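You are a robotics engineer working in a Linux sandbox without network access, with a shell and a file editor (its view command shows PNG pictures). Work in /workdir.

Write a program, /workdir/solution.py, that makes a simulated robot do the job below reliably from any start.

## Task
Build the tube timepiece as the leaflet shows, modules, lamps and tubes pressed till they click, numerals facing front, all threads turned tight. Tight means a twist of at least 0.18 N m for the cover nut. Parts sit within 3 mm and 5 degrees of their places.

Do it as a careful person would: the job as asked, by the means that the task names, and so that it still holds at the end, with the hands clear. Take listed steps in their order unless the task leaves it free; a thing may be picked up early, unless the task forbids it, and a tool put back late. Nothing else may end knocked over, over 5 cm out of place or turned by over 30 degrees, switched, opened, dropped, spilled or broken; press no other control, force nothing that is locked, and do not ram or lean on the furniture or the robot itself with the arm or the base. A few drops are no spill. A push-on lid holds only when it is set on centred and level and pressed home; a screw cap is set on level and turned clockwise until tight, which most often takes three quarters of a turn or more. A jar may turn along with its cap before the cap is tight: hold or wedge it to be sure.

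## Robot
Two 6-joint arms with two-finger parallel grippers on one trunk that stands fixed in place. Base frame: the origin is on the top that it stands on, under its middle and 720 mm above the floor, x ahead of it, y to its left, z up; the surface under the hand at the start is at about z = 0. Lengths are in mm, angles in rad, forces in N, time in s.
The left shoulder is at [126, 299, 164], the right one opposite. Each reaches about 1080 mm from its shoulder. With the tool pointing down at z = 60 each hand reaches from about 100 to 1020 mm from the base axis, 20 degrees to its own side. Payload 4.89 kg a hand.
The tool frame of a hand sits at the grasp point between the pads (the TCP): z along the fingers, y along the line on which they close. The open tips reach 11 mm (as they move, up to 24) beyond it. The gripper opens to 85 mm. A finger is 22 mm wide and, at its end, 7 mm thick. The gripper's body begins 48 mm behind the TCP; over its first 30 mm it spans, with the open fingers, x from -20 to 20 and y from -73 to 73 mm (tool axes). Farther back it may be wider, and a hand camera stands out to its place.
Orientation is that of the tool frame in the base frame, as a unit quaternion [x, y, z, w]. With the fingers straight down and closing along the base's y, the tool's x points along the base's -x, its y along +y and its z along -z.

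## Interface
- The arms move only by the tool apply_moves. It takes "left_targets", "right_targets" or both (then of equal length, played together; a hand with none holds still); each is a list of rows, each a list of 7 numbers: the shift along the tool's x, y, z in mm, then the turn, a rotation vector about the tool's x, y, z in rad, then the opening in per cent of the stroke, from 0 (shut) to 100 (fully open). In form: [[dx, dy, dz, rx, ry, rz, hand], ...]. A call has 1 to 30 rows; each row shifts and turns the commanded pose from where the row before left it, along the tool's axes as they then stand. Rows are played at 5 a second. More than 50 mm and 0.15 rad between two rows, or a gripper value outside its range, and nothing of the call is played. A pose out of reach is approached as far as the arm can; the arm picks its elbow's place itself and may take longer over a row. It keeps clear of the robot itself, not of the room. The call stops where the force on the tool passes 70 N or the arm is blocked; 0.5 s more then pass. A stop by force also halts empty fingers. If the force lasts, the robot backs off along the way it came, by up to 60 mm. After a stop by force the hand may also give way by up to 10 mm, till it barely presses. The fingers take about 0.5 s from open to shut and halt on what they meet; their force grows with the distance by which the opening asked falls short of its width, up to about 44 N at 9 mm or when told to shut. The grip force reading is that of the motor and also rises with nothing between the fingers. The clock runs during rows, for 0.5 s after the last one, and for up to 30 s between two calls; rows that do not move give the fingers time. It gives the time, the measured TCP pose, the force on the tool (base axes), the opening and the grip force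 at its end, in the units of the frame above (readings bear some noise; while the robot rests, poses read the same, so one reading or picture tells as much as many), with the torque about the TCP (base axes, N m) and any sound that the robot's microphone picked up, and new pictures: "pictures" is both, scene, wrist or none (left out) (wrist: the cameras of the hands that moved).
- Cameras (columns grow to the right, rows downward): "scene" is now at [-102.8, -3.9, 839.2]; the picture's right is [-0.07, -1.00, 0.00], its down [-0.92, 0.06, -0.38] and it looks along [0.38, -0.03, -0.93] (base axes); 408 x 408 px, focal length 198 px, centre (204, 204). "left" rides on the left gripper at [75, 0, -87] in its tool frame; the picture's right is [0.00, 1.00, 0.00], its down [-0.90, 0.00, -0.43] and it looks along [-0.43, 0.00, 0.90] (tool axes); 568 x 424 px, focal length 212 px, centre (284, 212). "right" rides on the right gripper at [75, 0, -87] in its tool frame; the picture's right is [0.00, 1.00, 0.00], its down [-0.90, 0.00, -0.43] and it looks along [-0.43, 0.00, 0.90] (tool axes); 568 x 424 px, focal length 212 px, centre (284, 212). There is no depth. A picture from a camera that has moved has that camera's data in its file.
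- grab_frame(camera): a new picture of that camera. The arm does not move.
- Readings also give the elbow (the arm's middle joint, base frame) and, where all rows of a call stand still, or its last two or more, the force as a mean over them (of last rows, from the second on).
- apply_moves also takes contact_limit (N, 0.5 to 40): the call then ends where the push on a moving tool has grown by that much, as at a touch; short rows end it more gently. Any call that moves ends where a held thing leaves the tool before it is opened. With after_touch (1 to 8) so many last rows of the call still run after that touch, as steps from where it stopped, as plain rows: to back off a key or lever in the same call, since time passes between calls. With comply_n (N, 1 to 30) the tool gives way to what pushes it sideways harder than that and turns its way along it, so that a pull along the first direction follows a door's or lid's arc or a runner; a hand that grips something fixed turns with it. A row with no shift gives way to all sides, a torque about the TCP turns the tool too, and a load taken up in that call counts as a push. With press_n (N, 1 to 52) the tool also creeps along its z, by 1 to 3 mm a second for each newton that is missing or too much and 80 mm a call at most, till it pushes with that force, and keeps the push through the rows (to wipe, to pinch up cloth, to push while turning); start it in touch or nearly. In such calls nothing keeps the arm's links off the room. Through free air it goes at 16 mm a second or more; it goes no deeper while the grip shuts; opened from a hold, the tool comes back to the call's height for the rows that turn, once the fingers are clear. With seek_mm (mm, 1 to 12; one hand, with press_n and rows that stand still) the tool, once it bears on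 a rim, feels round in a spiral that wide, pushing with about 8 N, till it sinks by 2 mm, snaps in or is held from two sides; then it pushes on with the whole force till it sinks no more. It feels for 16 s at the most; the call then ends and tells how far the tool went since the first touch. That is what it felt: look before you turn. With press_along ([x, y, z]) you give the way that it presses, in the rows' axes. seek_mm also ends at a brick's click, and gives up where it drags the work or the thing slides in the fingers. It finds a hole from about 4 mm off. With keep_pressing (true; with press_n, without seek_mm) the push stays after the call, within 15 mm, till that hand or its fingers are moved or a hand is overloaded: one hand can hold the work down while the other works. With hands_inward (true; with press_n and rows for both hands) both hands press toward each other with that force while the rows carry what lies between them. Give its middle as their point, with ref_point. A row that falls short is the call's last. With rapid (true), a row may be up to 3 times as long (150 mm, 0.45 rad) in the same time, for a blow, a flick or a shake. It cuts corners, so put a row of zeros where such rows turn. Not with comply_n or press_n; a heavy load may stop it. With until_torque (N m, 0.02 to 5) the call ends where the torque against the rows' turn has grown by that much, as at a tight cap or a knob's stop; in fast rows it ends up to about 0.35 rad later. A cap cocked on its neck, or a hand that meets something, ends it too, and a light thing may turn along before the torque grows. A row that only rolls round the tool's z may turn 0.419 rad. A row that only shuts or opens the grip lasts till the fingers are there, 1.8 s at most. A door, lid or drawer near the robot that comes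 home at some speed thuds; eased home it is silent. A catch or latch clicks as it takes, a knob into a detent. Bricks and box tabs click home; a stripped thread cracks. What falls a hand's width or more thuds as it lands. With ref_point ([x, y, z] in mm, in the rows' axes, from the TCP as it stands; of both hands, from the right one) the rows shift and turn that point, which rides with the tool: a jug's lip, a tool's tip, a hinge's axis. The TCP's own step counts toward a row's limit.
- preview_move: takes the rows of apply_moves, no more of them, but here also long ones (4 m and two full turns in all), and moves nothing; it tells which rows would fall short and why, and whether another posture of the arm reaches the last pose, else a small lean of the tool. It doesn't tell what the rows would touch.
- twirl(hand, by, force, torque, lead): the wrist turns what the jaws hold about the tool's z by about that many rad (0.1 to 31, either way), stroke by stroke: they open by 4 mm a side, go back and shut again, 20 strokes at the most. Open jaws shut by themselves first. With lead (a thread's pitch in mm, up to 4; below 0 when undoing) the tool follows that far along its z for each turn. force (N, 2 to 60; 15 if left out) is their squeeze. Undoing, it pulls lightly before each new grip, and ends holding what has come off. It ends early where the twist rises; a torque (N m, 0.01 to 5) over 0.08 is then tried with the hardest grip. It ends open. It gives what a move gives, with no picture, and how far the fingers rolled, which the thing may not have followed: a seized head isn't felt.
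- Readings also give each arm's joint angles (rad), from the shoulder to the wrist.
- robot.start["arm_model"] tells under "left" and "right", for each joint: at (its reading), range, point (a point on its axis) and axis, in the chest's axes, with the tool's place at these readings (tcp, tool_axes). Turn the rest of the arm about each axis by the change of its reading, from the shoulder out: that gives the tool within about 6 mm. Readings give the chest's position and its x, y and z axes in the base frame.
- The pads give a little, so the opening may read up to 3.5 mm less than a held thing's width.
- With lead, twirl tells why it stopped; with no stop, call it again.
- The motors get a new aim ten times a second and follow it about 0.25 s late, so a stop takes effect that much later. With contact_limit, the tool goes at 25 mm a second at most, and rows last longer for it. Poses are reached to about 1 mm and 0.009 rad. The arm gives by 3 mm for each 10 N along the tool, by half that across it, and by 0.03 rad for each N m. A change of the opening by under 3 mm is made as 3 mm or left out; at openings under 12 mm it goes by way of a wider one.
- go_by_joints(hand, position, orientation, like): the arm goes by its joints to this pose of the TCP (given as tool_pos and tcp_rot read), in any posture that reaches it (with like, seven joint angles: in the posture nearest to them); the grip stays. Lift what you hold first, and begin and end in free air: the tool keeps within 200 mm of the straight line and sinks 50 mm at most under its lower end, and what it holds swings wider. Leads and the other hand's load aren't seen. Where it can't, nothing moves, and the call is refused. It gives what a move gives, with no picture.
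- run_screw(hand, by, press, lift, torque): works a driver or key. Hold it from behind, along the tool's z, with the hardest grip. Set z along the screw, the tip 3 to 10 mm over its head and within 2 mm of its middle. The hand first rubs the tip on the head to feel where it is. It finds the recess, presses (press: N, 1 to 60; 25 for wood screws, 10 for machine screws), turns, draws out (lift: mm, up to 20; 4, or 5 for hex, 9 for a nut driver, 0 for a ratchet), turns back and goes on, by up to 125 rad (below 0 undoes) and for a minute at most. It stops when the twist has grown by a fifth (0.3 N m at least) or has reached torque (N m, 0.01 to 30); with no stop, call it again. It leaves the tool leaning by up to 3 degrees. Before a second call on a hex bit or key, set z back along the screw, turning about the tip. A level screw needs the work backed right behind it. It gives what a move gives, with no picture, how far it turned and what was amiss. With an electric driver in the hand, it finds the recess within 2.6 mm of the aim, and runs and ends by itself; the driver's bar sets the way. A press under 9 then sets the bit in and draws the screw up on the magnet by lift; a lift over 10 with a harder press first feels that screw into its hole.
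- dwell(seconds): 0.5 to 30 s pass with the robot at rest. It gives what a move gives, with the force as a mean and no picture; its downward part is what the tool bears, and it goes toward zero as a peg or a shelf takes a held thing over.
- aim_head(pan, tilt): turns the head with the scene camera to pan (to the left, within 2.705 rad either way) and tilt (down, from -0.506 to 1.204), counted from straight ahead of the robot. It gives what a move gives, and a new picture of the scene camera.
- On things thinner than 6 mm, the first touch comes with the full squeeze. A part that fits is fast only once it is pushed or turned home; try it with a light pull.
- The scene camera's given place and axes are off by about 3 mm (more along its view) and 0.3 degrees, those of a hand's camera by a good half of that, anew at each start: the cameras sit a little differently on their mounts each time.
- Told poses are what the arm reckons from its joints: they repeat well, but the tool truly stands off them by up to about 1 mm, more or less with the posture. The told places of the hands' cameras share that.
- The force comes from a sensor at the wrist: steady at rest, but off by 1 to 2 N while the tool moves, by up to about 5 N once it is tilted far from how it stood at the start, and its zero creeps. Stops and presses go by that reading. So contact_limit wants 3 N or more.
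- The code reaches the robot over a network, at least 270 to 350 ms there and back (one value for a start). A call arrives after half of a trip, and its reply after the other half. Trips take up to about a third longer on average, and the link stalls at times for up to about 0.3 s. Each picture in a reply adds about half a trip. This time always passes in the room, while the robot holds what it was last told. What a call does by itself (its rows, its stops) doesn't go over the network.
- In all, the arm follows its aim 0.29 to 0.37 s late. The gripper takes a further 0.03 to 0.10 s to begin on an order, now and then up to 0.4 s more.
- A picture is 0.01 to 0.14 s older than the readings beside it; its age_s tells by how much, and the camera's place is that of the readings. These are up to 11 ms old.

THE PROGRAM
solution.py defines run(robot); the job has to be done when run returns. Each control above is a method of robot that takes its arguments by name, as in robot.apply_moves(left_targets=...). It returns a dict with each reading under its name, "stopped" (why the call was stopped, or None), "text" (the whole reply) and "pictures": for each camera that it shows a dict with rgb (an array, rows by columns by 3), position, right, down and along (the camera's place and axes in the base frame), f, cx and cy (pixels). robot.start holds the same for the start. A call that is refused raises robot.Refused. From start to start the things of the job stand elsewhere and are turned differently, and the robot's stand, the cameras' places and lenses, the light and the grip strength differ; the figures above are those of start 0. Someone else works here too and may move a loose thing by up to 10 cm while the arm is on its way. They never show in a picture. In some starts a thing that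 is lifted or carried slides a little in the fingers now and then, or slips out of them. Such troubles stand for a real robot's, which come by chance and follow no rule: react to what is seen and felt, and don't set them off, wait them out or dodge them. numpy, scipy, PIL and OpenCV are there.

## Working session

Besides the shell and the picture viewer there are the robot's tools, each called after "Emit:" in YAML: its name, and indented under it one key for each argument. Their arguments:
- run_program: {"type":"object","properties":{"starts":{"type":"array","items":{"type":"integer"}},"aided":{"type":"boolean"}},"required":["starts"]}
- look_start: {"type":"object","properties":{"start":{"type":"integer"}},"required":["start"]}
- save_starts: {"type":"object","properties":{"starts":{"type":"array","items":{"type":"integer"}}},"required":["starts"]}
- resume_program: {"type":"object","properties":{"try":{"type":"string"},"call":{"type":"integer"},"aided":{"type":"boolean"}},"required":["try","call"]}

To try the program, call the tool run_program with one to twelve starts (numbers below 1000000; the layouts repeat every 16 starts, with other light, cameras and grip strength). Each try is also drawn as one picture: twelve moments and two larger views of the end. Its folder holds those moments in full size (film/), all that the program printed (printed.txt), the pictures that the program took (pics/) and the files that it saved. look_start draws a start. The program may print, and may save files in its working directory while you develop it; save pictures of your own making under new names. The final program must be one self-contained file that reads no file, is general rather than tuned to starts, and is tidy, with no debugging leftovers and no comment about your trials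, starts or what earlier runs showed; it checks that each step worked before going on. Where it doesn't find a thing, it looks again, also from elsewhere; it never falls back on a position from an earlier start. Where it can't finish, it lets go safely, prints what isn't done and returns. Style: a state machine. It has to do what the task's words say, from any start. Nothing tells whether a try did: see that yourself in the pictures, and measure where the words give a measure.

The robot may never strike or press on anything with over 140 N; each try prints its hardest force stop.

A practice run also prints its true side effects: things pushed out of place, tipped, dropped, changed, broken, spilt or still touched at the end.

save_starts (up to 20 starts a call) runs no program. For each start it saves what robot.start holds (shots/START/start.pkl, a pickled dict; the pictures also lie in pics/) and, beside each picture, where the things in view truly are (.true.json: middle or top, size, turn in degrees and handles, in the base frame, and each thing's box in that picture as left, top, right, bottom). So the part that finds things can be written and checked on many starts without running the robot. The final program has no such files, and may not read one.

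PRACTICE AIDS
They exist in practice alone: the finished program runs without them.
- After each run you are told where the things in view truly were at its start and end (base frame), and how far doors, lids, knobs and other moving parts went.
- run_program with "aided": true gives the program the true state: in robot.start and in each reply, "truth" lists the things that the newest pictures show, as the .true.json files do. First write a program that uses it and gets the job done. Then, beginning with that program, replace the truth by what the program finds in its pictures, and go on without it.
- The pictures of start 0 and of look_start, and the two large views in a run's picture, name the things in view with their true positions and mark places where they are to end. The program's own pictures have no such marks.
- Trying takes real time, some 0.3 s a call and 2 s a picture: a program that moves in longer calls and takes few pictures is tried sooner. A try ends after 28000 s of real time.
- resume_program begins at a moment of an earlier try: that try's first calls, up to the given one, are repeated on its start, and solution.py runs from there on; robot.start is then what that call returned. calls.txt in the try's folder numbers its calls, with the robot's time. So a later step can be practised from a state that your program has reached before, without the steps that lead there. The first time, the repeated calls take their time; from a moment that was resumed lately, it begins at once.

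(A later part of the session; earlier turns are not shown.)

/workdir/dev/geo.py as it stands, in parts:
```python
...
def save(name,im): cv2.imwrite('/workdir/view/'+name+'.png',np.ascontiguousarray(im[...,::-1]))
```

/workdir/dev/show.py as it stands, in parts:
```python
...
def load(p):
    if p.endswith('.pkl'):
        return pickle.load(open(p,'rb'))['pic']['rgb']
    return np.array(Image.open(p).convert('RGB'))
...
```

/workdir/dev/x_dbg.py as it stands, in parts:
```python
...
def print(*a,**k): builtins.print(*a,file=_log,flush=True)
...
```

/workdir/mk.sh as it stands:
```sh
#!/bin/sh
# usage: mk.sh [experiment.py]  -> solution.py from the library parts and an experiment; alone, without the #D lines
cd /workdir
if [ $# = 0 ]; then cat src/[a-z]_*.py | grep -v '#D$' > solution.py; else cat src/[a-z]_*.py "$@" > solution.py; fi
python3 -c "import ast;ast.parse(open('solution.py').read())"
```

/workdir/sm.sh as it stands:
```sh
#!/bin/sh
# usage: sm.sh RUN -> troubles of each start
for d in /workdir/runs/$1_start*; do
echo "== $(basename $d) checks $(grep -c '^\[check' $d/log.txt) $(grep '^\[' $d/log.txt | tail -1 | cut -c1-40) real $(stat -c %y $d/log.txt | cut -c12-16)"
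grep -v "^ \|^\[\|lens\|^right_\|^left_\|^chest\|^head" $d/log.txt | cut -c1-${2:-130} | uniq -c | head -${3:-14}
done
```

Emit:
run_program:
  starts: [169,170,171,172,173,174,175,176,177,178,179,180]

```text
start 169: the program ran to its end; ended at 1614 s after 779 calls; force stops 0; side effects: none; picture: runs/067_start169/film.png
truly, at the start (base frame, mm): clock plinth middle [171.0, -100.0, 26.0], turned 63.0 degrees; clock cover middle [402.0, 20.0, 14.0], turned -90.0 degrees; supply module middle [405.0, -338.0, 17.0], turned -90.0 degrees; controller module middle [405.0, -268.0, 16.0], turned -90.0 degrees; timekeeper module middle [405.0, -190.0, 16.0], turned -90.0 degrees; cover nut middle [349.0, -331.0, 8.0], turned -14.0 degrees; cover nut middle [331.0, -206.0, 8.0], turned -64.0 degrees; dot lamp middle [331.0, 178.0, 29.0], turned -73.0 degrees; leaflet middle [539.0, -50.0, 133.0], turned -90.0 degrees; leaflet middle [541.0, 395.0, 133.0], turned 90.0 degrees; hood nut middle [725.0, 296.0, 125.0], turned 90.0 degrees; inlet hood middle [725.0, 230.0, 127.0], turned 90.0 degrees; fleece cassette middle [725.0, 230.0, 100.0], turned 90.0 degrees; hood nut middle [725.0, 164.0, 125.0], turned 90.0 degrees; new cassette middle [725.0, 230.0, 80.0], turned 90.0 degrees; cover rest middle [402.0, 20.0, 6.0], turned -90.0 degrees
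truly, at the end (base frame, mm): clock plinth middle [170.0, -99.0, 26.0], turned 63.0 degrees; clock cover middle [186.0, -107.0, 42.0], turned 63.0 degrees; supply module middle [114.0, -154.0, 39.0], turned 62.0 degrees; controller module middle [149.0, -88.0, 38.0], turned 63.0 degrees; timekeeper module middle [181.0, -25.0, 38.0], turned 63.0 degrees; cover nut middle [132.0, -214.0, 51.0], turned -28.0 degrees; cover nut middle [242.0, -1.0, 51.0], turned 13.0 degrees; digit tube middle [227.0, -29.0, 62.0], turned 62.0 degrees; digit tube middle [215.0, -52.0, 62.0], turned 64.0 degrees; digit tube middle [158.0, -163.0, 62.0], turned 63.0 degrees; digit tube middle [181.0, -119.0, 62.0], turned 63.0 degrees; digit tube middle [193.0, -96.0, 62.0], turned 63.0 degrees; dot lamp middle [204.0, -74.0, 52.0], turned -131.0 degrees

start 170: the program ran to its end; ended at 1692 s after 816 calls; force stops 0; side effects: none; picture: runs/067_start170/film.png
truly, at the start (base frame, mm): clock plinth middle [174.0, 244.0, 26.0], turned 7.0 degrees; cover spacer middle [246.0, 517.0, 6.0], turned 153.0 degrees; clock cover middle [331.0, 553.0, 14.0], turned -83.0 degrees; supply module middle [355.0, 112.0, 17.0], turned -90.0 degrees; controller module middle [355.0, 182.0, 16.0], turned -90.0 degrees; timekeeper module middle [355.0, 260.0, 16.0], turned -90.0 degrees; cover nut middle [179.0, 445.0, 8.0], turned 152.0 degrees; digit tube middle [201.0, 836.0, 39.0], turned -115.0 degrees; digit tube middle [248.0, 814.0, 39.0], turned -80.0 degrees; digit tube middle [179.0, 791.0, 39.0], turned -135.0 degrees; digit tube middle [226.0, 769.0, 39.0], turned -105.0 degrees; digit tube middle [158.0, 746.0, 39.0], turned -155.0 degrees; digit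 tube middle [205.0, 724.0, 39.0], turned -100.0 degrees; dot lamp middle [184.0, 679.0, 29.0], turned -115.0 degrees; leaflet middle [491.0, 845.0, 133.0], turned 90.0 degrees; leaflet middle [491.0, -40.0, 133.0], turned 90.0 degrees
truly, at the end (base frame, mm): clock plinth middle [175.0, 245.0, 26.0], turned 7.0 degrees; clock cover middle [177.0, 226.0, 42.0], turned -173.0 degrees; supply module middle [97.0, 259.0, 39.0], turned 7.0 degrees; controller module middle [172.0, 269.0, 38.0], turned 7.0 degrees; timekeeper module middle [241.0, 277.0, 38.0], turned 8.0 degrees; cover nut middle [58.0, 211.0, 51.0], turned -60.0 degrees; digit tube middle [190.0, 227.0, 62.0], turned 7.0 degrees; digit tube middle [115.0, 218.0, 62.0], turned 8.0 degrees; digit tube middle [238.0, 233.0, 62.0], turned 8.0 degrees; digit tube middle [89.0, 215.0, 62.0], turned 8.0 degrees; digit tube middle [164.0, 224.0, 62.0], turned 8.0 degrees; dot lamp middle [214.0, 230.0, 52.0], turned 132.0 degrees; dot lamp middle [140.0, 221.0, 52.0], turned 74.0 degrees
take: the right arm stopped short: it was held back

start 171: the program ran to its end; ended at 1631 s after 810 calls; force stops 0; side effects: none; picture: runs/067_start171/film.png
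truly, at the start (base frame, mm): clock plinth middle [191.0, 155.0, 26.0], turned 77.0 degrees; cover spacer middle [339.0, -219.0, 6.0], turned 66.0 degrees; clock cover middle [352.0, -6.0, 14.0], turned -112.0 degrees; supply module middle [407.0, -372.0, 17.0], turned -89.0 degrees; controller module middle [407.0, -302.0, 16.0], turned -89.0 degrees; timekeeper module middle [406.0, -224.0, 16.0], turned -89.0 degrees; cover nut middle [311.0, -327.0, 8.0], turned 86.0 degrees; digit tube middle [310.0, 405.0, 39.0], turned -84.0 degrees; digit tube middle [361.0, 410.0, 39.0], turned -49.0 degrees; digit tube middle [315.0, 355.0, 39.0], turned -104.0 degrees; digit tube middle [367.0, 361.0, 39.0], turned -74.0 degrees; digit tube middle [321.0, 305.0, 39.0], turned -124.0 degrees; digit tube middle [373.0, 311.0, 39.0], turned -69.0 degrees; dot lamp middle [327.0, 256.0, 29.0], turned -84.0 degrees; dot lamp middle [326.0, 161.0, 6.0], turned -133.0 degrees; leaflet middle [539.0, -50.0, 133.0], turned -90.0 degrees
truly, at the end (base frame, mm): clock plinth middle [194.0, 155.0, 26.0], turned 76.0 degrees; clock cover middle [212.0, 151.0, 42.0], turned 76.0 degrees; supply module middle [153.0, 88.0, 39.0], turned 76.0 degrees; controller module middle [171.0, 161.0, 38.0], turned 77.0 degrees; timekeeper module middle [187.0, 229.0, 38.0], turned 77.0 degrees; cover nut middle [241.0, 267.0, 51.0], turned 117.0 degrees; digit tube middle [233.0, 236.0, 62.0], turned 78.0 degrees; digit tube middle [215.0, 163.0, 62.0], turned 78.0 degrees; digit tube middle [209.0, 138.0, 62.0], turned 77.0 degrees; digit tube middle [227.0, 211.0, 62.0], turned 77.0 degrees; dot lamp middle [221.0, 187.0, 52.0], turned -126.0 degrees

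start 172: the program ran to its end; ended at 2578 s after 1359 calls; force stops 0; side effects: none; picture: runs/067_start172/film.png
truly, at the start (base frame, mm): clock plinth middle [147.0, 9.0, 26.0], turned -85.0 degrees; cover spacer middle [236.0, 187.0, 6.0], turned -174.0 degrees; clock cover middle [369.0, 82.0, 14.0], turned -80.0 degrees; supply module middle [384.0, -365.0, 17.0], turned -88.0 degrees; controller module middle [381.0, -295.0, 16.0], turned -88.0 degrees; timekeeper module middle [398.0, -89.0, 9.0], turned 1.0 degrees; cover nut middle [290.0, -349.0, 8.0], turned 164.0 degrees; digit tube middle [266.0, 397.0, 39.0], turned -66.0 degrees; digit tube middle [313.0, 418.0, 39.0], turned -31.0 degrees; digit tube middle [286.0, 351.0, 39.0], turned -86.0 degrees; digit tube middle [334.0, 373.0, 39.0], turned -56.0 degrees; digit tube middle [307.0, 306.0, 39.0], turned -106.0 degrees; digit tube middle [354.0, 327.0, 39.0], turned -51.0 degrees; dot lamp middle [327.0, 260.0, 29.0], turned -66.0 degrees; dot lamp middle [375.0, 282.0, 29.0], turned -66.0 degrees; leaflet middle [539.0, -50.0, 133.0], turned -90.0 degrees
truly, at the end (base frame, mm): clock plinth middle [146.0, 9.0, 26.0], turned -87.0 degrees; cover spacer middle [120.0, 128.0, 34.0], turned 132.0 degrees; clock cover middle [126.0, 8.0, 42.0], turned -86.0 degrees; supply module middle [165.0, 86.0, 39.0], turned -87.0 degrees; controller module middle [170.0, 11.0, 38.0], turned -87.0 degrees; timekeeper module middle [174.0, -59.0, 38.0], turned -87.0 degrees; cover nut middle [134.0, -112.0, 51.0], turned 119.0 degrees; cover nut middle [119.0, 128.0, 51.0], turned 69.0 degrees; digit tube middle [123.0, 70.0, 62.0], turned -86.0 degrees; digit tube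 middle [121.0, 96.0, 62.0], turned -85.0 degrees; digit tube middle [130.0, -54.0, 62.0], turned -86.0 degrees
align: the tube met something above its seat
align: the tube met something above its seat
align: the tube met something above its seat
align: the tube met something above its seat
take: the fingers did not close on the tube
fetch: the tube is not as it was
take: the fingers did not close on the tube
take: the fingers did not close on the tube
take: the fingers did not close on the tube
the tube is no longer where it was

start 173: the program ran to its end; ended at 1542 s after 776 calls; force stops 0; side effects: none; picture: runs/067_start173/film.png
truly, at the start (base frame, mm): clock plinth middle [215.0, 108.0, 26.0], turned 76.0 degrees; clock cover middle [367.0, 43.0, 14.0], turned -87.0 degrees; supply module middle [322.0, -306.0, 17.0], turned -98.0 degrees; controller module middle [332.0, -237.0, 16.0], turned -98.0 degrees; timekeeper module middle [343.0, -160.0, 16.0], turned -98.0 degrees; digit tube middle [334.0, 367.0, 39.0], turned -86.0 degrees; digit tube middle [386.0, 371.0, 39.0], turned -51.0 degrees; digit tube middle [338.0, 317.0, 39.0], turned -106.0 degrees; digit tube middle [389.0, 321.0, 39.0], turned -76.0 degrees; digit tube middle [341.0, 267.0, 39.0], turned -126.0 degrees; digit tube middle [393.0, 271.0, 39.0], turned -71.0 degrees; dot lamp middle [344.0, 218.0, 29.0], turned -86.0 degrees; dot lamp middle [396.0, 221.0, 29.0], turned -86.0 degrees; leaflet middle [541.0, 395.0, 133.0], turned 90.0 degrees; leaflet middle [550.0, -50.0, 133.0], turned -87.0 degrees; cover rest middle [367.0, 43.0, 6.0], turned -87.0 degrees
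truly, at the end (base frame, mm): clock plinth middle [214.0, 109.0, 26.0], turned 76.0 degrees; clock cover middle [232.0, 104.0, 42.0], turned 76.0 degrees; supply module middle [173.0, 42.0, 39.0], turned 76.0 degrees; controller module middle [191.0, 115.0, 38.0], turned 77.0 degrees; timekeeper module middle [207.0, 183.0, 38.0], turned 76.0 degrees; cover nut middle [261.0, 221.0, 51.0], turned -71.0 degrees; digit tube middle [253.0, 190.0, 62.0], turned 77.0 degrees; digit tube middle [235.0, 117.0, 62.0], turned 78.0 degrees; digit tube middle [229.0, 92.0, 62.0], turned 76.0 degrees; digit tube middle [247.0, 165.0, 62.0], turned 77.0 degrees; dot lamp middle [241.0, 141.0, 52.0], turned -130.0 degrees

start 174: the program ran to its end; ended at 1466 s after 743 calls; force stops 0; side effects: none; picture: runs/067_start174/film.png
truly, at the start (base frame, mm): clock plinth middle [195.0, 20.0, 26.0], turned -49.0 degrees; cover spacer middle [297.0, -150.0, 6.0], turned 85.0 degrees; cover spacer middle [279.0, -225.0, 6.0], turned -149.0 degrees; clock cover middle [375.0, 70.0, 14.0], turned -85.0 degrees; supply module middle [336.0, -449.0, 10.0], turned -116.0 degrees; controller module middle [405.0, -268.0, 16.0], turned -90.0 degrees; timekeeper module middle [385.0, -93.0, 9.0], turned -175.0 degrees; cover nut middle [344.0, -203.0, 8.0], turned -36.0 degrees; digit tube middle [284.0, 413.0, 39.0], turned -90.0 degrees; digit tube middle [336.0, 413.0, 39.0], turned -55.0 degrees; digit tube middle [284.0, 363.0, 39.0], turned -110.0 degrees; digit tube middle [336.0, 363.0, 39.0], turned -80.0 degrees; digit tube middle [284.0, 313.0, 39.0], turned -130.0 degrees; digit tube middle [336.0, 313.0, 39.0], turned -75.0 degrees; dot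 lamp middle [284.0, 263.0, 29.0], turned -90.0 degrees; dot lamp middle [336.0, 263.0, 29.0], turned -90.0 degrees
truly, at the end (base frame, mm): clock plinth middle [195.0, 21.0, 26.0], turned -50.0 degrees; cover spacer middle [103.0, 101.0, 34.0], turned 143.0 degrees; clock cover middle [180.0, 8.0, 42.0], turned -50.0 degrees; supply module middle [165.0, 94.0, 39.0], turned -50.0 degrees; controller module middle [213.0, 36.0, 38.0], turned -50.0 degrees; timekeeper module middle [258.0, -17.0, 38.0], turned -50.0 degrees; cover nut middle [257.0, -83.0, 51.0], turned -62.0 degrees; cover nut middle [103.0, 100.0, 51.0], turned -65.0 degrees; digit tube middle [172.0, 18.0, 62.0], turned -49.0 degrees; digit tube middle [220.0, -39.0, 62.0], turned -49.0 degrees; digit tube middle [123.0, 76.0, 62.0], turned -50.0 degrees; digit tube middle [189.0, -1.0, 62.0], turned -50.0 degrees; digit tube middle [237.0, -59.0, 62.0], turned -50.0 degrees; digit tube middle [140.0, 56.0, 62.0], turned -50.0 degrees; dot lamp middle [204.0, -20.0, 52.0], turned 100.0 degrees; dot lamp middle [156.0, 37.0, 52.0], turned -20.0 degrees

start 175: the program ran to its end; ended at 2957 s after 1690 calls; force stops 0; side effects: none; picture: runs/067_start175/film.png
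truly, at the start (base frame, mm): clock plinth middle [186.0, -70.0, 26.0], turned -74.0 degrees; clock cover middle [336.0, 17.0, 14.0], turned -80.0 degrees; supply module middle [350.0, -469.0, 10.0], turned -90.0 degrees; controller module middle [331.0, -317.0, 16.0], turned -98.0 degrees; timekeeper module middle [341.0, -240.0, 16.0], turned -98.0 degrees; cover nut middle [143.0, -272.0, 8.0], turned -164.0 degrees; digit tube middle [282.0, 349.0, 39.0], turned -85.0 degrees; digit tube middle [232.0, 263.0, 39.0], turned -105.0 degrees; leaflet middle [508.0, -99.0, 133.0], turned -91.0 degrees; leaflet middle [491.0, 345.0, 133.0], turned 90.0 degrees; hood nut middle [675.0, 114.0, 125.0], turned 90.0 degrees; hood nut middle [675.0, 246.0, 125.0], turned 90.0 degrees; cover rest middle [336.0, 17.0, 6.0], turned -80.0 degrees; yellow scrap tray middle [675.0, 420.0, 13.0], turned 90.0 degrees; inlet hood middle [675.0, 180.0, 127.0], turned 90.0 degrees; fleece cassette middle [675.0, 180.0, 100.0], turned 90.0 degrees
truly, at the end (base frame, mm): clock plinth middle [67.0, -87.0, 26.0], turned -167.0 degrees; clock cover middle [62.0, -69.0, 42.0], turned 14.0 degrees; supply module middle [145.0, -93.0, 39.0], turned -167.0 degrees; controller module middle [72.0, -110.0, 38.0], turned -166.0 degrees; timekeeper module middle [4.0, -126.0, 38.0], turned -166.0 degrees; cover nut middle [-54.0, -96.0, 51.0], turned -71.0 degrees; cover nut middle [179.0, -41.0, 51.0], turned -93.0 degrees; digit tube middle [236.0, 375.0, 39.0], turned -48.0 degrees; digit tube middle [148.0, -48.0, 62.0], turned -166.0 degrees; dot lamp middle [26.0, -77.0, 52.0], turned -107.0 degrees
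take: the fingers did not close on the spacer
screw: the nut jams before it is down
screw: the nut jams before it is down
screw: the nut jams before it is down
screw: the nut jams before it is down
the left arm stopped short: stopped in row 20 (left hand): the held thing left the tool; the commanded pose is now the measured one; trying another place to look from
review: the plinth does not show
review: the plinth does not show
Not done: tube

start 176: the program ran to its end; ended at 1564 s after 757 calls; force stops 0; side effects: none; picture: runs/067_start176/film.png
truly, at the start (base frame, mm): clock plinth middle [188.0, 87.0, 26.0], turned -124.0 degrees; cover spacer middle [312.0, -278.0, 6.0], turned 169.0 degrees; cover spacer middle [289.0, -324.0, 6.0], turned -17.0 degrees; clock cover middle [374.0, 40.0, 14.0], turned -92.0 degrees; controller module middle [405.0, -255.0, 16.0], turned -92.0 degrees; timekeeper module middle [408.0, -178.0, 16.0], turned -92.0 degrees; cover nut middle [310.0, -215.0, 8.0], turned 75.0 degrees; digit tube middle [307.0, 423.0, 39.0], turned -91.0 degrees; digit tube middle [359.0, 422.0, 39.0], turned -56.0 degrees; digit tube middle [306.0, 373.0, 39.0], turned -111.0 degrees; digit tube middle [358.0, 372.0, 39.0], turned -81.0 degrees; digit tube middle [305.0, 323.0, 39.0], turned -131.0 degrees; digit tube middle [357.0, 322.0, 39.0], turned -76.0 degrees; dot lamp middle [304.0, 273.0, 29.0], turned -91.0 degrees; dot lamp middle [356.0, 272.0, 29.0], turned -91.0 degrees; leaflet middle [539.0, -50.0, 133.0], turned -90.0 degrees
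truly, at the end (base frame, mm): clock plinth middle [188.0, 88.0, 26.0], turned -124.0 degrees; clock cover middle [173.0, 99.0, 42.0], turned 56.0 degrees; supply module middle [250.0, 137.0, 39.0], turned -124.0 degrees; controller module middle [208.0, 74.0, 38.0], turned -124.0 degrees; timekeeper module middle [169.0, 16.0, 38.0], turned -124.0 degrees; cover nut middle [105.0, -1.0, 51.0], turned 71.0 degrees; digit tube middle [180.0, 109.0, 62.0], turned -123.0 degrees; digit tube middle [138.0, 47.0, 62.0], turned -123.0 degrees; digit tube middle [165.0, 87.0, 62.0], turned -123.0 degrees; digit tube middle [123.0, 25.0, 62.0], turned -123.0 degrees; digit tube middle [207.0, 150.0, 62.0], turned -124.0 degrees; dot lamp middle [193.0, 129.0, 52.0], turned -96.0 degrees; dot lamp middle [152.0, 67.0, 52.0], turned 25.0 degrees

start 177: the program ran to its end; ended at 1611 s after 783 calls; force stops 0; side effects: none; picture: runs/067_start177/film.png
truly, at the start (base frame, mm): clock plinth middle [186.0, -1.0, 26.0], turned 123.0 degrees; clock cover middle [402.0, -30.0, 14.0], turned -90.0 degrees; controller module middle [332.0, -283.0, 16.0], turned -88.0 degrees; digit tube middle [370.0, 250.0, 39.0], turned -55.0 degrees; dot lamp middle [387.0, 203.0, 29.0], turned -70.0 degrees; leaflet middle [555.0, -100.0, 133.0], turned -88.0 degrees; leaflet middle [541.0, 345.0, 133.0], turned 90.0 degrees; hood nut middle [725.0, 246.0, 125.0], turned 90.0 degrees; yellow scrap tray middle [725.0, 420.0, 13.0], turned 90.0 degrees; hood nut middle [725.0, 114.0, 125.0], turned 90.0 degrees; inlet hood middle [725.0, 180.0, 127.0], turned 90.0 degrees; cover rest middle [402.0, -30.0, 6.0], turned -90.0 degrees; fleece cassette middle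 [725.0, 180.0, 100.0], turned 90.0 degrees; clogged cassette middle [725.0, -45.0, 10.0], turned 90.0 degrees; new cassette middle [725.0, 180.0, 80.0], turned 90.0 degrees; carbon cassette middle [725.0, 180.0, 60.0], turned 90.0 degrees
truly, at the end (base frame, mm): clock plinth middle [184.0, 0.0, 26.0], turned 123.0 degrees; clock cover middle [200.0, 10.0, 42.0], turned 123.0 degrees; supply module middle [205.0, -76.0, 39.0], turned 123.0 degrees; controller module middle [164.0, -13.0, 38.0], turned 123.0 degrees; timekeeper module middle [126.0, 46.0, 38.0], turned 122.0 degrees; digit tube middle [234.0, -42.0, 62.0], turned 124.0 degrees; digit tube middle [152.0, 84.0, 62.0], turned 124.0 degrees; dot lamp middle [221.0, -21.0, 52.0], turned 172.0 degrees; dot lamp middle [180.0, 42.0, 52.0], turned -68.0 degrees
fetch: the nut is not as it was

start 178: the program ran to its end; ended at 1710 s after 825 calls; force stops 0; side effects: none; picture: runs/067_start178/film.png
truly, at the start (base frame, mm): clock plinth middle [166.0, 194.0, 26.0], turned -34.0 degrees; cover spacer middle [197.0, -188.0, 6.0], turned -64.0 degrees; cover spacer middle [275.0, 38.0, 6.0], turned 17.0 degrees; clock cover middle [369.0, 299.0, 14.0], turned -98.0 degrees; supply module middle [371.0, -239.0, 10.0], turned -2.0 degrees; controller module middle [385.0, -62.0, 16.0], turned -96.0 degrees; timekeeper module middle [393.0, 16.0, 16.0], turned -96.0 degrees; cover nut middle [265.0, -6.0, 8.0], turned 139.0 degrees; cover nut middle [338.0, 91.0, 8.0], turned 15.0 degrees; digit tube middle [241.0, 574.0, 39.0], turned -90.0 degrees; digit tube middle [293.0, 574.0, 39.0], turned -55.0 degrees; digit tube middle [241.0, 524.0, 39.0], turned -110.0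 degrees; digit tube middle [293.0, 524.0, 39.0], turned -80.0 degrees; digit tube middle [241.0, 474.0, 39.0], turned -130.0 degrees; digit tube middle [293.0, 474.0, 39.0], turned -75.0 degrees; dot lamp middle [241.0, 424.0, 29.0], turned -90.0 degrees
truly, at the end (base frame, mm): clock plinth middle [164.0, 193.0, 26.0], turned -34.0 degrees; cover spacer middle [55.0, 245.0, 34.0], turned 57.0 degrees; clock cover middle [154.0, 178.0, 42.0], turned -34.0 degrees; supply module middle [116.0, 255.0, 39.0], turned -34.0 degrees; controller module middle [178.0, 213.0, 38.0], turned -33.0 degrees; timekeeper module middle [236.0, 173.0, 38.0], turned -34.0 degrees; cover nut middle [55.0, 245.0, 51.0], turned 104.0 degrees; digit tube middle [103.0, 212.0, 62.0], turned -34.0 degrees; digit tube middle [81.0, 227.0, 62.0], turned -34.0 degrees; dot lamp middle [123.0, 198.0, 52.0], turned -4.0 degrees

start 179: the program ran to its end; ended at 1538 s after 775 calls; force stops 0; side effects: none; picture: runs/067_start179/film.png
truly, at the start (base frame, mm): clock plinth middle [220.0, 118.0, 26.0], turned 112.0 degrees; clock cover middle [384.0, 94.0, 14.0], turned -98.0 degrees; supply module middle [405.0, -288.0, 17.0], turned -90.0 degrees; controller module middle [405.0, -218.0, 16.0], turned -90.0 degrees; timekeeper module middle [405.0, -140.0, 16.0], turned -90.0 degrees; cover nut middle [351.0, -192.0, 8.0], turned 67.0 degrees; digit tube middle [294.0, 445.0, 39.0], turned -74.0 degrees; digit tube middle [343.0, 460.0, 39.0], turned -39.0 degrees; digit tube middle [308.0, 397.0, 39.0], turned -94.0 degrees; digit tube middle [358.0, 412.0, 39.0], turned -64.0 degrees; digit tube middle [322.0, 349.0, 39.0], turned -114.0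 degrees; digit tube middle [372.0, 364.0, 39.0], turned -59.0 degrees; dot lamp middle [336.0, 302.0, 29.0], turned -74.0 degrees; dot lamp middle [386.0, 316.0, 29.0], turned -74.0 degrees; leaflet middle [539.0, 0.0, 133.0], turned -90.0 degrees; cover rest middle [384.0, 94.0, 6.0], turned -98.0 degrees
truly, at the end (base frame, mm): clock plinth middle [219.0, 116.0, 26.0], turned 112.0 degrees; clock cover middle [237.0, 124.0, 42.0], turned 112.0 degrees; supply module middle [225.0, 38.0, 39.0], turned 112.0 degrees; controller module middle [197.0, 108.0, 38.0], turned 113.0 degrees; timekeeper module middle [170.0, 172.0, 38.0], turned 112.0 degrees; cover nut middle [191.0, 235.0, 51.0], turned 171.0 degrees; digit tube middle [213.0, 181.0, 62.0], turned 114.0 degrees; digit tube middle [232.0, 136.0, 62.0], turned 113.0 degrees; digit tube middle [203.0, 205.0, 62.0], turned 114.0 degrees
the nut is no longer where it was

start 180: the program ran to its end; ended at 1663 s after 828 calls; force stops 0; side effects: none; picture: runs/067_start180/film.png
truly, at the start (base frame, mm): clock plinth middle [184.0, 4.0, 26.0], turned 60.0 degrees; cover spacer middle [298.0, -177.0, 6.0], turned -66.0 degrees; cover spacer middle [259.0, -175.0, 6.0], turned -162.0 degrees; clock cover middle [386.0, 38.0, 14.0], turned -96.0 degrees; supply module middle [404.0, -346.0, 17.0], turned -90.0 degrees; controller module middle [404.0, -276.0, 16.0], turned -90.0 degrees; timekeeper module middle [404.0, -198.0, 16.0], turned -90.0 degrees; cover nut middle [334.0, -294.0, 8.0], turned -115.0 degrees; cover nut middle [245.0, -251.0, 8.0], turned -48.0 degrees; digit tube middle [310.0, 377.0, 39.0], turned -112.0 degrees; digit tube middle [358.0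, 358.0, 39.0], turned -77.0 degrees; digit tube middle [292.0, 331.0, 39.0], turned -132.0 degrees; digit tube middle [340.0, 312.0, 39.0], turned -102.0 degrees; digit tube middle [273.0, 284.0, 39.0], turned -152.0 degrees; digit tube middle [322.0, 265.0, 39.0], turned -97.0 degrees; dot lamp middle [255.0, 238.0, 29.0], turned -112.0 degrees
truly, at the end (base frame, mm): clock plinth middle [183.0, 5.0, 26.0], turned 60.0 degrees; clock cover middle [199.0, -4.0, 42.0], turned 60.0 degrees; supply module middle [124.0, -48.0, 39.0], turned 60.0 degrees; controller module middle [162.0, 17.0, 38.0], turned 60.0 degrees; timekeeper module middle [198.0, 77.0, 38.0], turned 60.0 degrees; cover nut middle [139.0, -109.0, 51.0], turned -135.0 degrees; cover nut middle [260.0, 99.0, 51.0], turned -51.0 degrees; digit tube middle [206.0, 6.0, 62.0], turned 60.0 degrees; digit tube middle [230.0, 49.0, 62.0], turned 61.0 degrees; digit tube middle [244.0, 71.0, 62.0], turned 60.0 degrees; digit tube middle [193.0, -16.0, 62.0], turned 59.0 degrees; digit tube middle [155.0, -81.0, 62.0], turned 59.0 degrees; digit tube middle [168.0, -58.0, 62.0], turned 60.0 degrees; dot lamp middle [218.0, 27.0, 52.0], turned 113.0 degrees
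```

View /workdir/runs/067_start175/film.png

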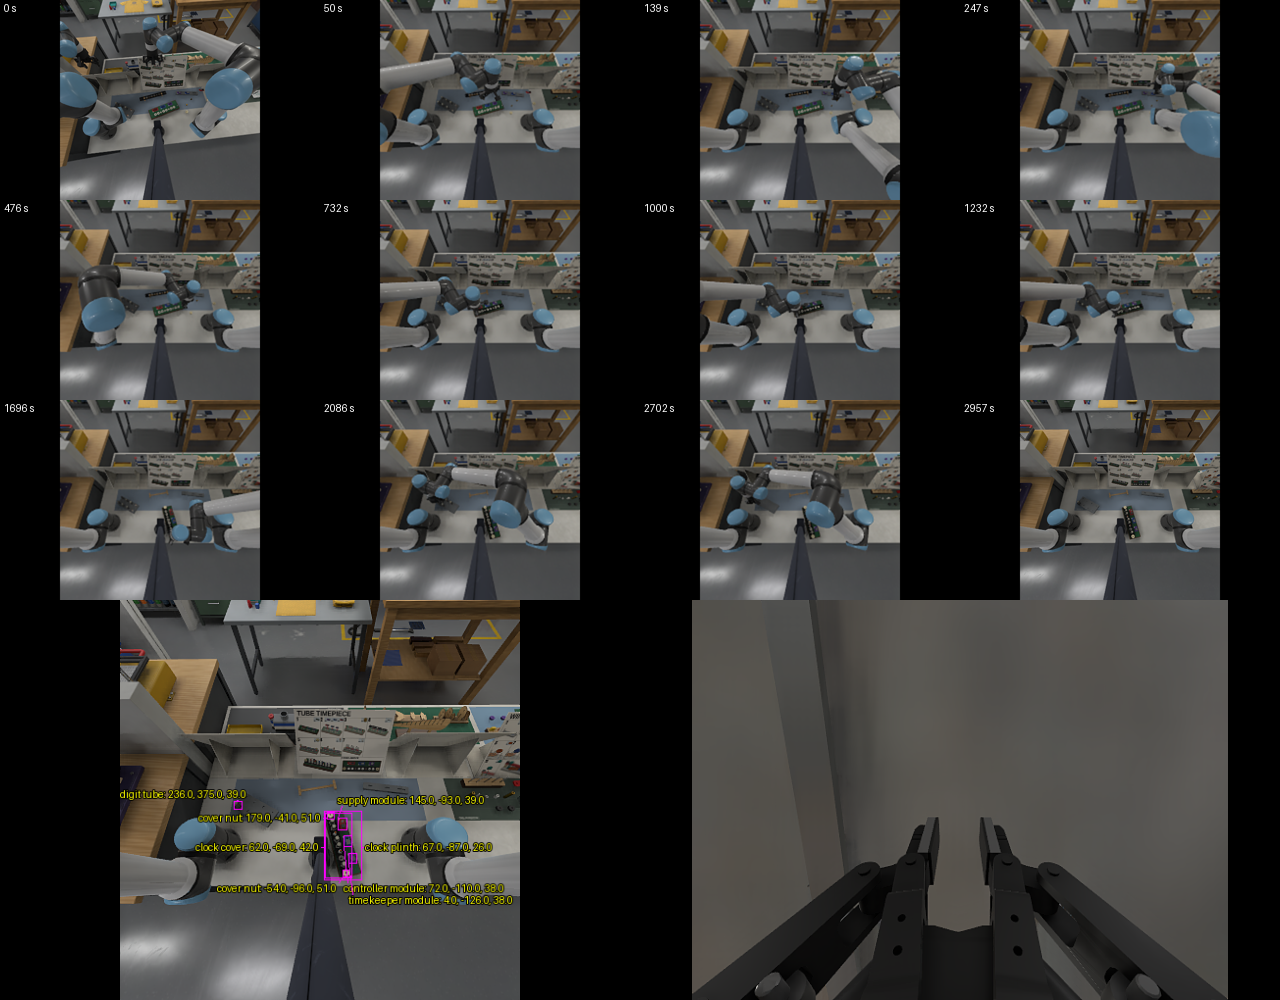

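```bash
cd /workdir && python3 - <<'E'
import glob,json,os,numpy as np
d='runs/067_start175'
o=[]
for f in sorted(glob.glob(d+'/pics/*.json'),key=lambda f:int(os.path.basename(f).split('_')[0])):
    if 'scene' in f: continue
    j=json.load(open(f)); p=np.array(j['position']);a=np.array(j['along']); t=p+a*(40-p[2])/a[2]
    o.append('%s(%.0f,%.0f|%.0f)'%(os.path.basename(f)[:-5].replace('_left','L').replace('_right','R'),t[0],t[1],p[2]))
print(len(o)); print(' '.join(o[62:170]))
E
```

```text
180
417L(139,23|167) 420L(138,24|168) 805L(200,-58|232) 811L(134,56|220) 827L(184,-50|232) 832L(141,56|219) 848L(194,-51|233) 853L(147,54|219) 867L(128,38|169) 871L(144,52|212) 875L(201,-56|233) 881L(171,-73|233) 885L(180,-45|184) 892L(191,-82|233) 896L(186,-48|233) 900L(166,-71|184) 907L(202,-61|233) 911L(171,-74|232) 915L(168,-22|226) 919L(180,-38|202) 923L(180,-38|202) 928L(185,-36|213) 941L(141,-50|187) 945L(240,-464|138) 949L(253,-473|176) 955L(234,-491|153) 973L(262,-164|158) 977L(269,-195|158) 986R(251,-198|169) 997R(-59,-92|213) 1000R(-48,-108|172) 1006R(-44,-105|171) 1161R(-23,-109|202) 1166R(172,251|178) 1170R(166,235|178) 1175R(166,245|189) 1185R(106,-57|212) 1188R(87,-63|169) 1199R(198,212|178) 1203R(217,215|178) 1208R(208,215|189) 1220R(25,-71|211) 1223R(30,-91|169) 1235R(194,286|254) 1240R(186,295|210) 1250R(145,-32|232) 1253R(150,-52|190) 1269R(218,331|254) 1276R(206,331|210) 1286R(60,-61|233) 1289R(80,-67|190) 1308R(217,272|195) 1313R(236,267|210) 1323R(141,-54|235) 1326R(120,-54|191) 1329R(120,-54|191) 1346R(240,370|254) 1350R(224,353|170) 1354R(233,392|195) 1358R(233,359|195) 1362R(260,388|170) 1366R(252,367|195) 1371R(233,378|210) 1382R(239,368|211) 1385R(233,389|166) 1393R(244,349|207) 1399R(239,370|211) 1411R(-27,-73|233) 1414R(-22,-92|189) 1417R(-22,-92|190)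 1435R(263,302|254) 1441R(254,301|210) 1451R(34,-71|234) 1454R(54,-72|190) 1471R(265,359|195) 1481R(288,350|210) 1491R(241,379|210) 1494R(227,365|168) 1502R(225,363|195) 1507R(241,379|210) 1517R(241,380|210) 1520R(227,365|167) 1529R(224,363|196) 1534R(240,379|210) 1543R(241,380|210) 1546R(226,365|167) 1554R(224,353|170) 1559R(241,379|210) 1569R(241,379|210) 1572R(227,365|166) 1580R(224,362|195) 1585R(241,381|210) 1595R(241,379|210) 1598R(226,365|167) 1606R(224,363|195) 1612R(240,379|210) 1621R(241,379|210) 1624R(226,365|167) 1632R(224,362|195) 1637R(241,379|210) 1647R(242,379|210) 1650R(227,365|168) 1658R(224,362|195) 1663R(242,379|210) 1673R(241,379|210) 1676R(226,365|167) 1684R(223,353|170) 1689R(242,381|210)
```

```bash
cd /workdir && cat > dev/mont.py <<'E'
import sys,glob
from PIL import Image, ImageDraw
import numpy as np
d='/workdir/runs/'+sys.argv[1]; ns=sys.argv[2].split(','); box=eval(sys.argv[3]) if len(sys.argv)>3 else (0,0,568,424); cols=int(sys.argv[4]) if len(sys.argv)>4 else 4
W=1600//cols; H=W*(box[3]-box[1])//(box[2]-box[0])
M=Image.new('RGB',(W*cols,H*((len(ns)+cols-1)//cols)))
for i,n in enumerate(ns):
    f=[f for f in glob.glob(d+'/pics/%03d_*.png'%int(n)) if 'scene' not in f][0]
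    a=(np.asarray(Image.open(f).convert('RGB').crop(box))/255.)**0.7*255
    im=Image.fromarray(a.astype('uint8')).resize((W,H),Image.LANCZOS); ImageDraw.Draw(im).text((4,4),n,fill=(255,255,0)); M.paste(im,(W*(i%cols),H*(i//cols)))
M.save('/workdir/view/a.png')
E
ls runs/067_start175/pics | grep png | awk -F_ '$1>380 && $1<830' | tr '\n' ' '; awk '$1>=420 && $1<=810 {k=$4; c[k]++} END{for(k in c) print k,c[k]}' runs/067_start175/calls.txt; python3 dev/mont.py 067_start175 417,420,805,811,827,867,875,941 "(134,90,434,320)"
```

```text
389_left.png 394_left.png 405_left.png 408_left.png 411_left.png 417_left.png 420_left.png 805_left.png 811_left.png 827_left.png preview_move 10
apply_moves 305
go_by_joints 76
```

View /workdir/view/a.png

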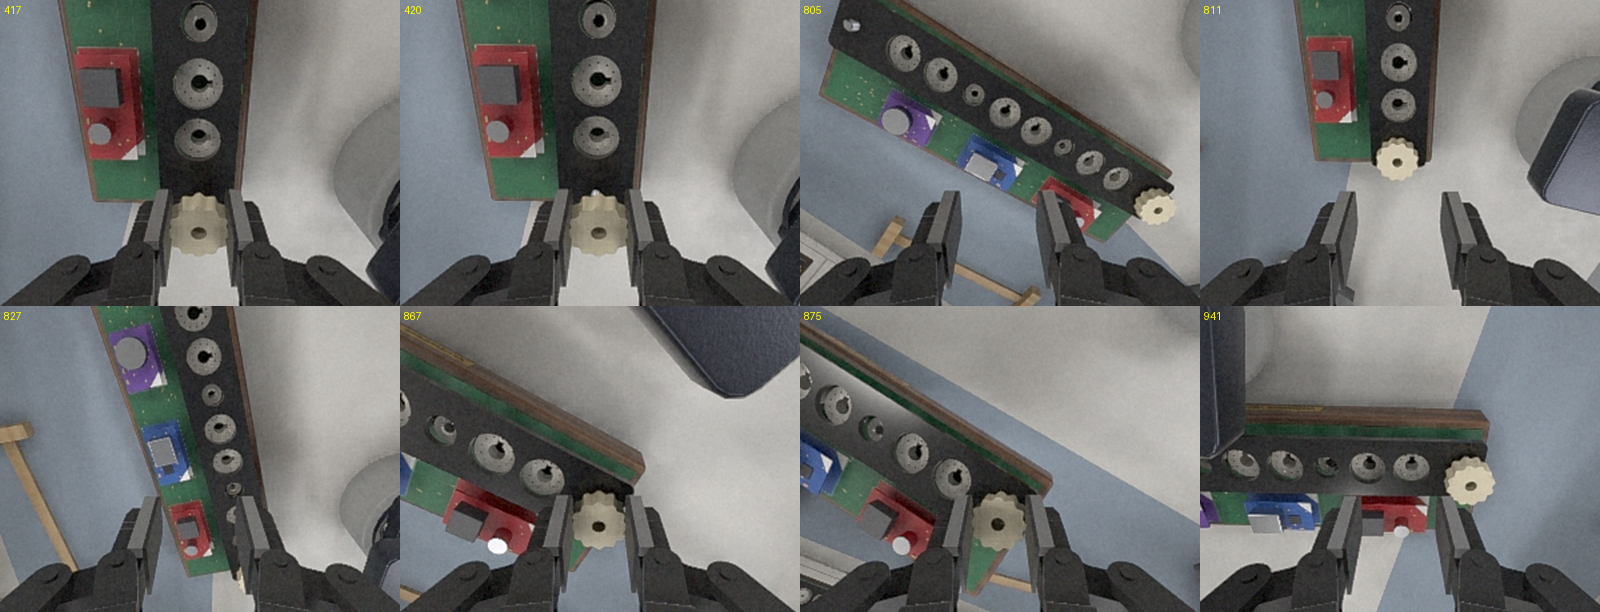

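```bash
cd /workdir && cp solution.py bak/final_067.py && ./mk.sh dev/x_dbg.py
```

```text
(no output)
```

Emit:
run_program:
  starts: [175,172,170]

```text
start 175: the program ran to its end; ended at 1668 s after 821 calls; force stops 0; side effects: none; picture: runs/068_start175/film.png
truly, at the start (base frame, mm): clock plinth middle [186.0, -70.0, 26.0], turned -74.0 degrees; clock cover middle [336.0, 17.0, 14.0], turned -80.0 degrees; supply module middle [350.0, -469.0, 10.0], turned -90.0 degrees; controller module middle [331.0, -317.0, 16.0], turned -98.0 degrees; timekeeper module middle [341.0, -240.0, 16.0], turned -98.0 degrees; cover nut middle [143.0, -272.0, 8.0], turned -164.0 degrees; digit tube middle [282.0, 349.0, 39.0], turned -85.0 degrees; digit tube middle [232.0, 263.0, 39.0], turned -105.0 degrees; leaflet middle [508.0, -99.0, 133.0], turned -91.0 degrees; leaflet middle [491.0, 345.0, 133.0], turned 90.0 degrees; hood nut middle [675.0, 114.0, 125.0], turned 90.0 degrees; hood nut middle [675.0, 246.0, 125.0], turned 90.0 degrees; cover rest middle [336.0, 17.0, 6.0], turned -80.0 degrees; yellow scrap tray middle [675.0, 420.0, 13.0], turned 90.0 degrees; inlet hood middle [675.0, 180.0, 127.0], turned 90.0 degrees; fleece cassette middle [675.0, 180.0, 100.0], turned 90.0 degrees
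truly, at the end (base frame, mm): clock plinth middle [185.0, -71.0, 26.0], turned -74.0 degrees; clock cover middle [167.0, -76.0, 42.0], turned -74.0 degrees; supply module middle [188.0, 8.0, 39.0], turned -74.0 degrees; controller module middle [208.0, -64.0, 38.0], turned -74.0 degrees; timekeeper module middle [227.0, -131.0, 38.0], turned -74.0 degrees; cover nut middle [199.0, -191.0, 51.0], turned -106.0 degrees; cover nut middle [134.0, 40.0, 51.0], turned 21.0 degrees; digit tube middle [184.0, -135.0, 62.0], turned -73.0 degrees; digit tube middle [191.0, -160.0, 62.0], turned -74.0 degrees; digit tube middle [170.0, -88.0, 62.0], turned -74.0 degrees; digit tube middle [143.0, 9.0, 62.0], turned -73.0 degrees; digit tube middle [163.0, -63.0, 62.0], turned -74.0 degrees; dot lamp middle [157.0, -40.0, 52.0], turned -39.0 degrees; dot lamp middle [177.0, -112.0, 52.0], turned 45.0 degrees

start 172: the program ran to its end; ended at 1467 s after 761 calls; force stops 0; side effects: none; picture: runs/068_start172/film.png
truly, at the start (base frame, mm): clock plinth middle [147.0, 9.0, 26.0], turned -85.0 degrees; cover spacer middle [236.0, 187.0, 6.0], turned -174.0 degrees; clock cover middle [369.0, 82.0, 14.0], turned -80.0 degrees; supply module middle [384.0, -365.0, 17.0], turned -88.0 degrees; controller module middle [381.0, -295.0, 16.0], turned -88.0 degrees; timekeeper module middle [398.0, -89.0, 9.0], turned 1.0 degrees; cover nut middle [290.0, -349.0, 8.0], turned 164.0 degrees; digit tube middle [266.0, 397.0, 39.0], turned -66.0 degrees; digit tube middle [313.0, 418.0, 39.0], turned -31.0 degrees; digit tube middle [286.0, 351.0, 39.0], turned -86.0 degrees; digit tube middle [334.0, 373.0, 39.0], turned -56.0 degrees; digit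 tube middle [307.0, 306.0, 39.0], turned -106.0 degrees; digit tube middle [354.0, 327.0, 39.0], turned -51.0 degrees; dot lamp middle [327.0, 260.0, 29.0], turned -66.0 degrees; dot lamp middle [375.0, 282.0, 29.0], turned -66.0 degrees; leaflet middle [539.0, -50.0, 133.0], turned -90.0 degrees
truly, at the end (base frame, mm): clock plinth middle [148.0, 10.0, 26.0], turned -86.0 degrees; clock cover middle [129.0, 8.0, 42.0], turned -86.0 degrees; supply module middle [166.0, 87.0, 39.0], turned -85.0 degrees; controller module middle [172.0, 12.0, 38.0], turned -86.0 degrees; timekeeper module middle [177.0, -58.0, 38.0], turned -85.0 degrees; cover nut middle [138.0, -111.0, 51.0], turned 126.0 degrees; cover nut middle [119.0, 128.0, 51.0], turned 80.0 degrees; dot lamp middle [126.0, 46.0, 52.0], turned -18.0 degrees; dot lamp middle [132.0, -29.0, 52.0], turned 87.0 degrees

start 170: the program ran to its end; ended at 2129 s after 1032 calls; force stops 0; side effects: none; picture: runs/068_start170/film.png
truly, at the start (base frame, mm): clock plinth middle [174.0, 244.0, 26.0], turned 7.0 degrees; cover spacer middle [246.0, 517.0, 6.0], turned 153.0 degrees; clock cover middle [331.0, 553.0, 14.0], turned -83.0 degrees; supply module middle [355.0, 112.0, 17.0], turned -90.0 degrees; controller module middle [355.0, 182.0, 16.0], turned -90.0 degrees; timekeeper module middle [355.0, 260.0, 16.0], turned -90.0 degrees; cover nut middle [179.0, 445.0, 8.0], turned 152.0 degrees; digit tube middle [201.0, 836.0, 39.0], turned -115.0 degrees; digit tube middle [248.0, 814.0, 39.0], turned -80.0 degrees; digit tube middle [179.0, 791.0, 39.0], turned -135.0 degrees; digit tube middle [226.0, 769.0, 39.0], turned -105.0 degrees; digit tube middle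 [158.0, 746.0, 39.0], turned -155.0 degrees; digit tube middle [205.0, 724.0, 39.0], turned -100.0 degrees; dot lamp middle [184.0, 679.0, 29.0], turned -115.0 degrees; leaflet middle [491.0, 845.0, 133.0], turned 90.0 degrees; leaflet middle [491.0, -40.0, 133.0], turned 90.0 degrees
truly, at the end (base frame, mm): clock plinth middle [175.0, 243.0, 26.0], turned 7.0 degrees; clock cover middle [177.0, 225.0, 42.0], turned -173.0 degrees; supply module middle [97.0, 258.0, 39.0], turned 7.0 degrees; controller module middle [172.0, 267.0, 38.0], turned 7.0 degrees; timekeeper module middle [241.0, 275.0, 38.0], turned 8.0 degrees; cover nut middle [58.0, 209.0, 51.0], turned -96.0 degrees; digit tube middle [190.0, 226.0, 63.0], turned 7.0 degrees; digit tube middle [90.0, 213.0, 62.0], turned 8.0 degrees; digit tube middle [115.0, 216.0, 62.0], turned 6.0 degrees; digit tube middle [164.0, 222.0, 62.0], turned 8.0 degrees; dot lamp middle [214.0, 229.0, 52.0], turned 133.0 degrees; dot lamp middle [140.0, 219.0, 52.0], turned 73.0 degrees
```

```bash
cd /workdir && ./sm.sh 068 150 10; grep -n "stroke\|twist" runs/068_start175/log.txt | awk '{print $2,$3,$4,$5}' | uniq | head -40 | tr '\n' ';'; echo; grep -h "stroke " runs/06[3468]_*/log.txt | awk '{print $2}' | sort -n | uniq -c | tr '\n' ' '
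```

```text
== 068_start170 checks 16 [stand_up] t 2128.4 call 1032 cpu 0.1  real 15:37
      2 align: the tube met something above its seat
== 068_start172 checks 16 [stand_up] t 1467.0 call 761 cpu 0.6  real 15:15
== 068_start175 checks 16 [stand_up] t 1668.3 call 821 cpu 0.2  real 15:20
      1 take: the left arm stopped short: stopped in row 2 (left hand): the held thing left the tool; the commanded pose is now the measured one
stroke 300 height 5.2;stroke 300 height 4.2;stroke 300 height 3.6;stroke 300 height 2.7;stroke 300 height 1.6;stroke 300 height 0.7;stroke 300 height -0.2;twist -0.09 height 0.1;twist 0.15 height 0.1;twist 0.21 height 0.0;twist 0.25 height 0.0;twist 0.30 height -0.1;stroke 300 height 5.4;stroke 300 height 4.3;stroke 300 height 3.4;stroke 300 height 2.7;stroke 300 height 2.0;stroke 300 height 1.5;stroke 300 height 0.8;twist -0.05 height 0.7;twist 0.05 height 0.7;twist 0.14 height 0.6;twist 0.19 height 0.5;twist 0.23 height 0.5;twist 0.27 height 0.4;twist 0.19 height 0.3;twist 0.30 height 0.3;
      9 225      16 255      15 270     427 300 
```

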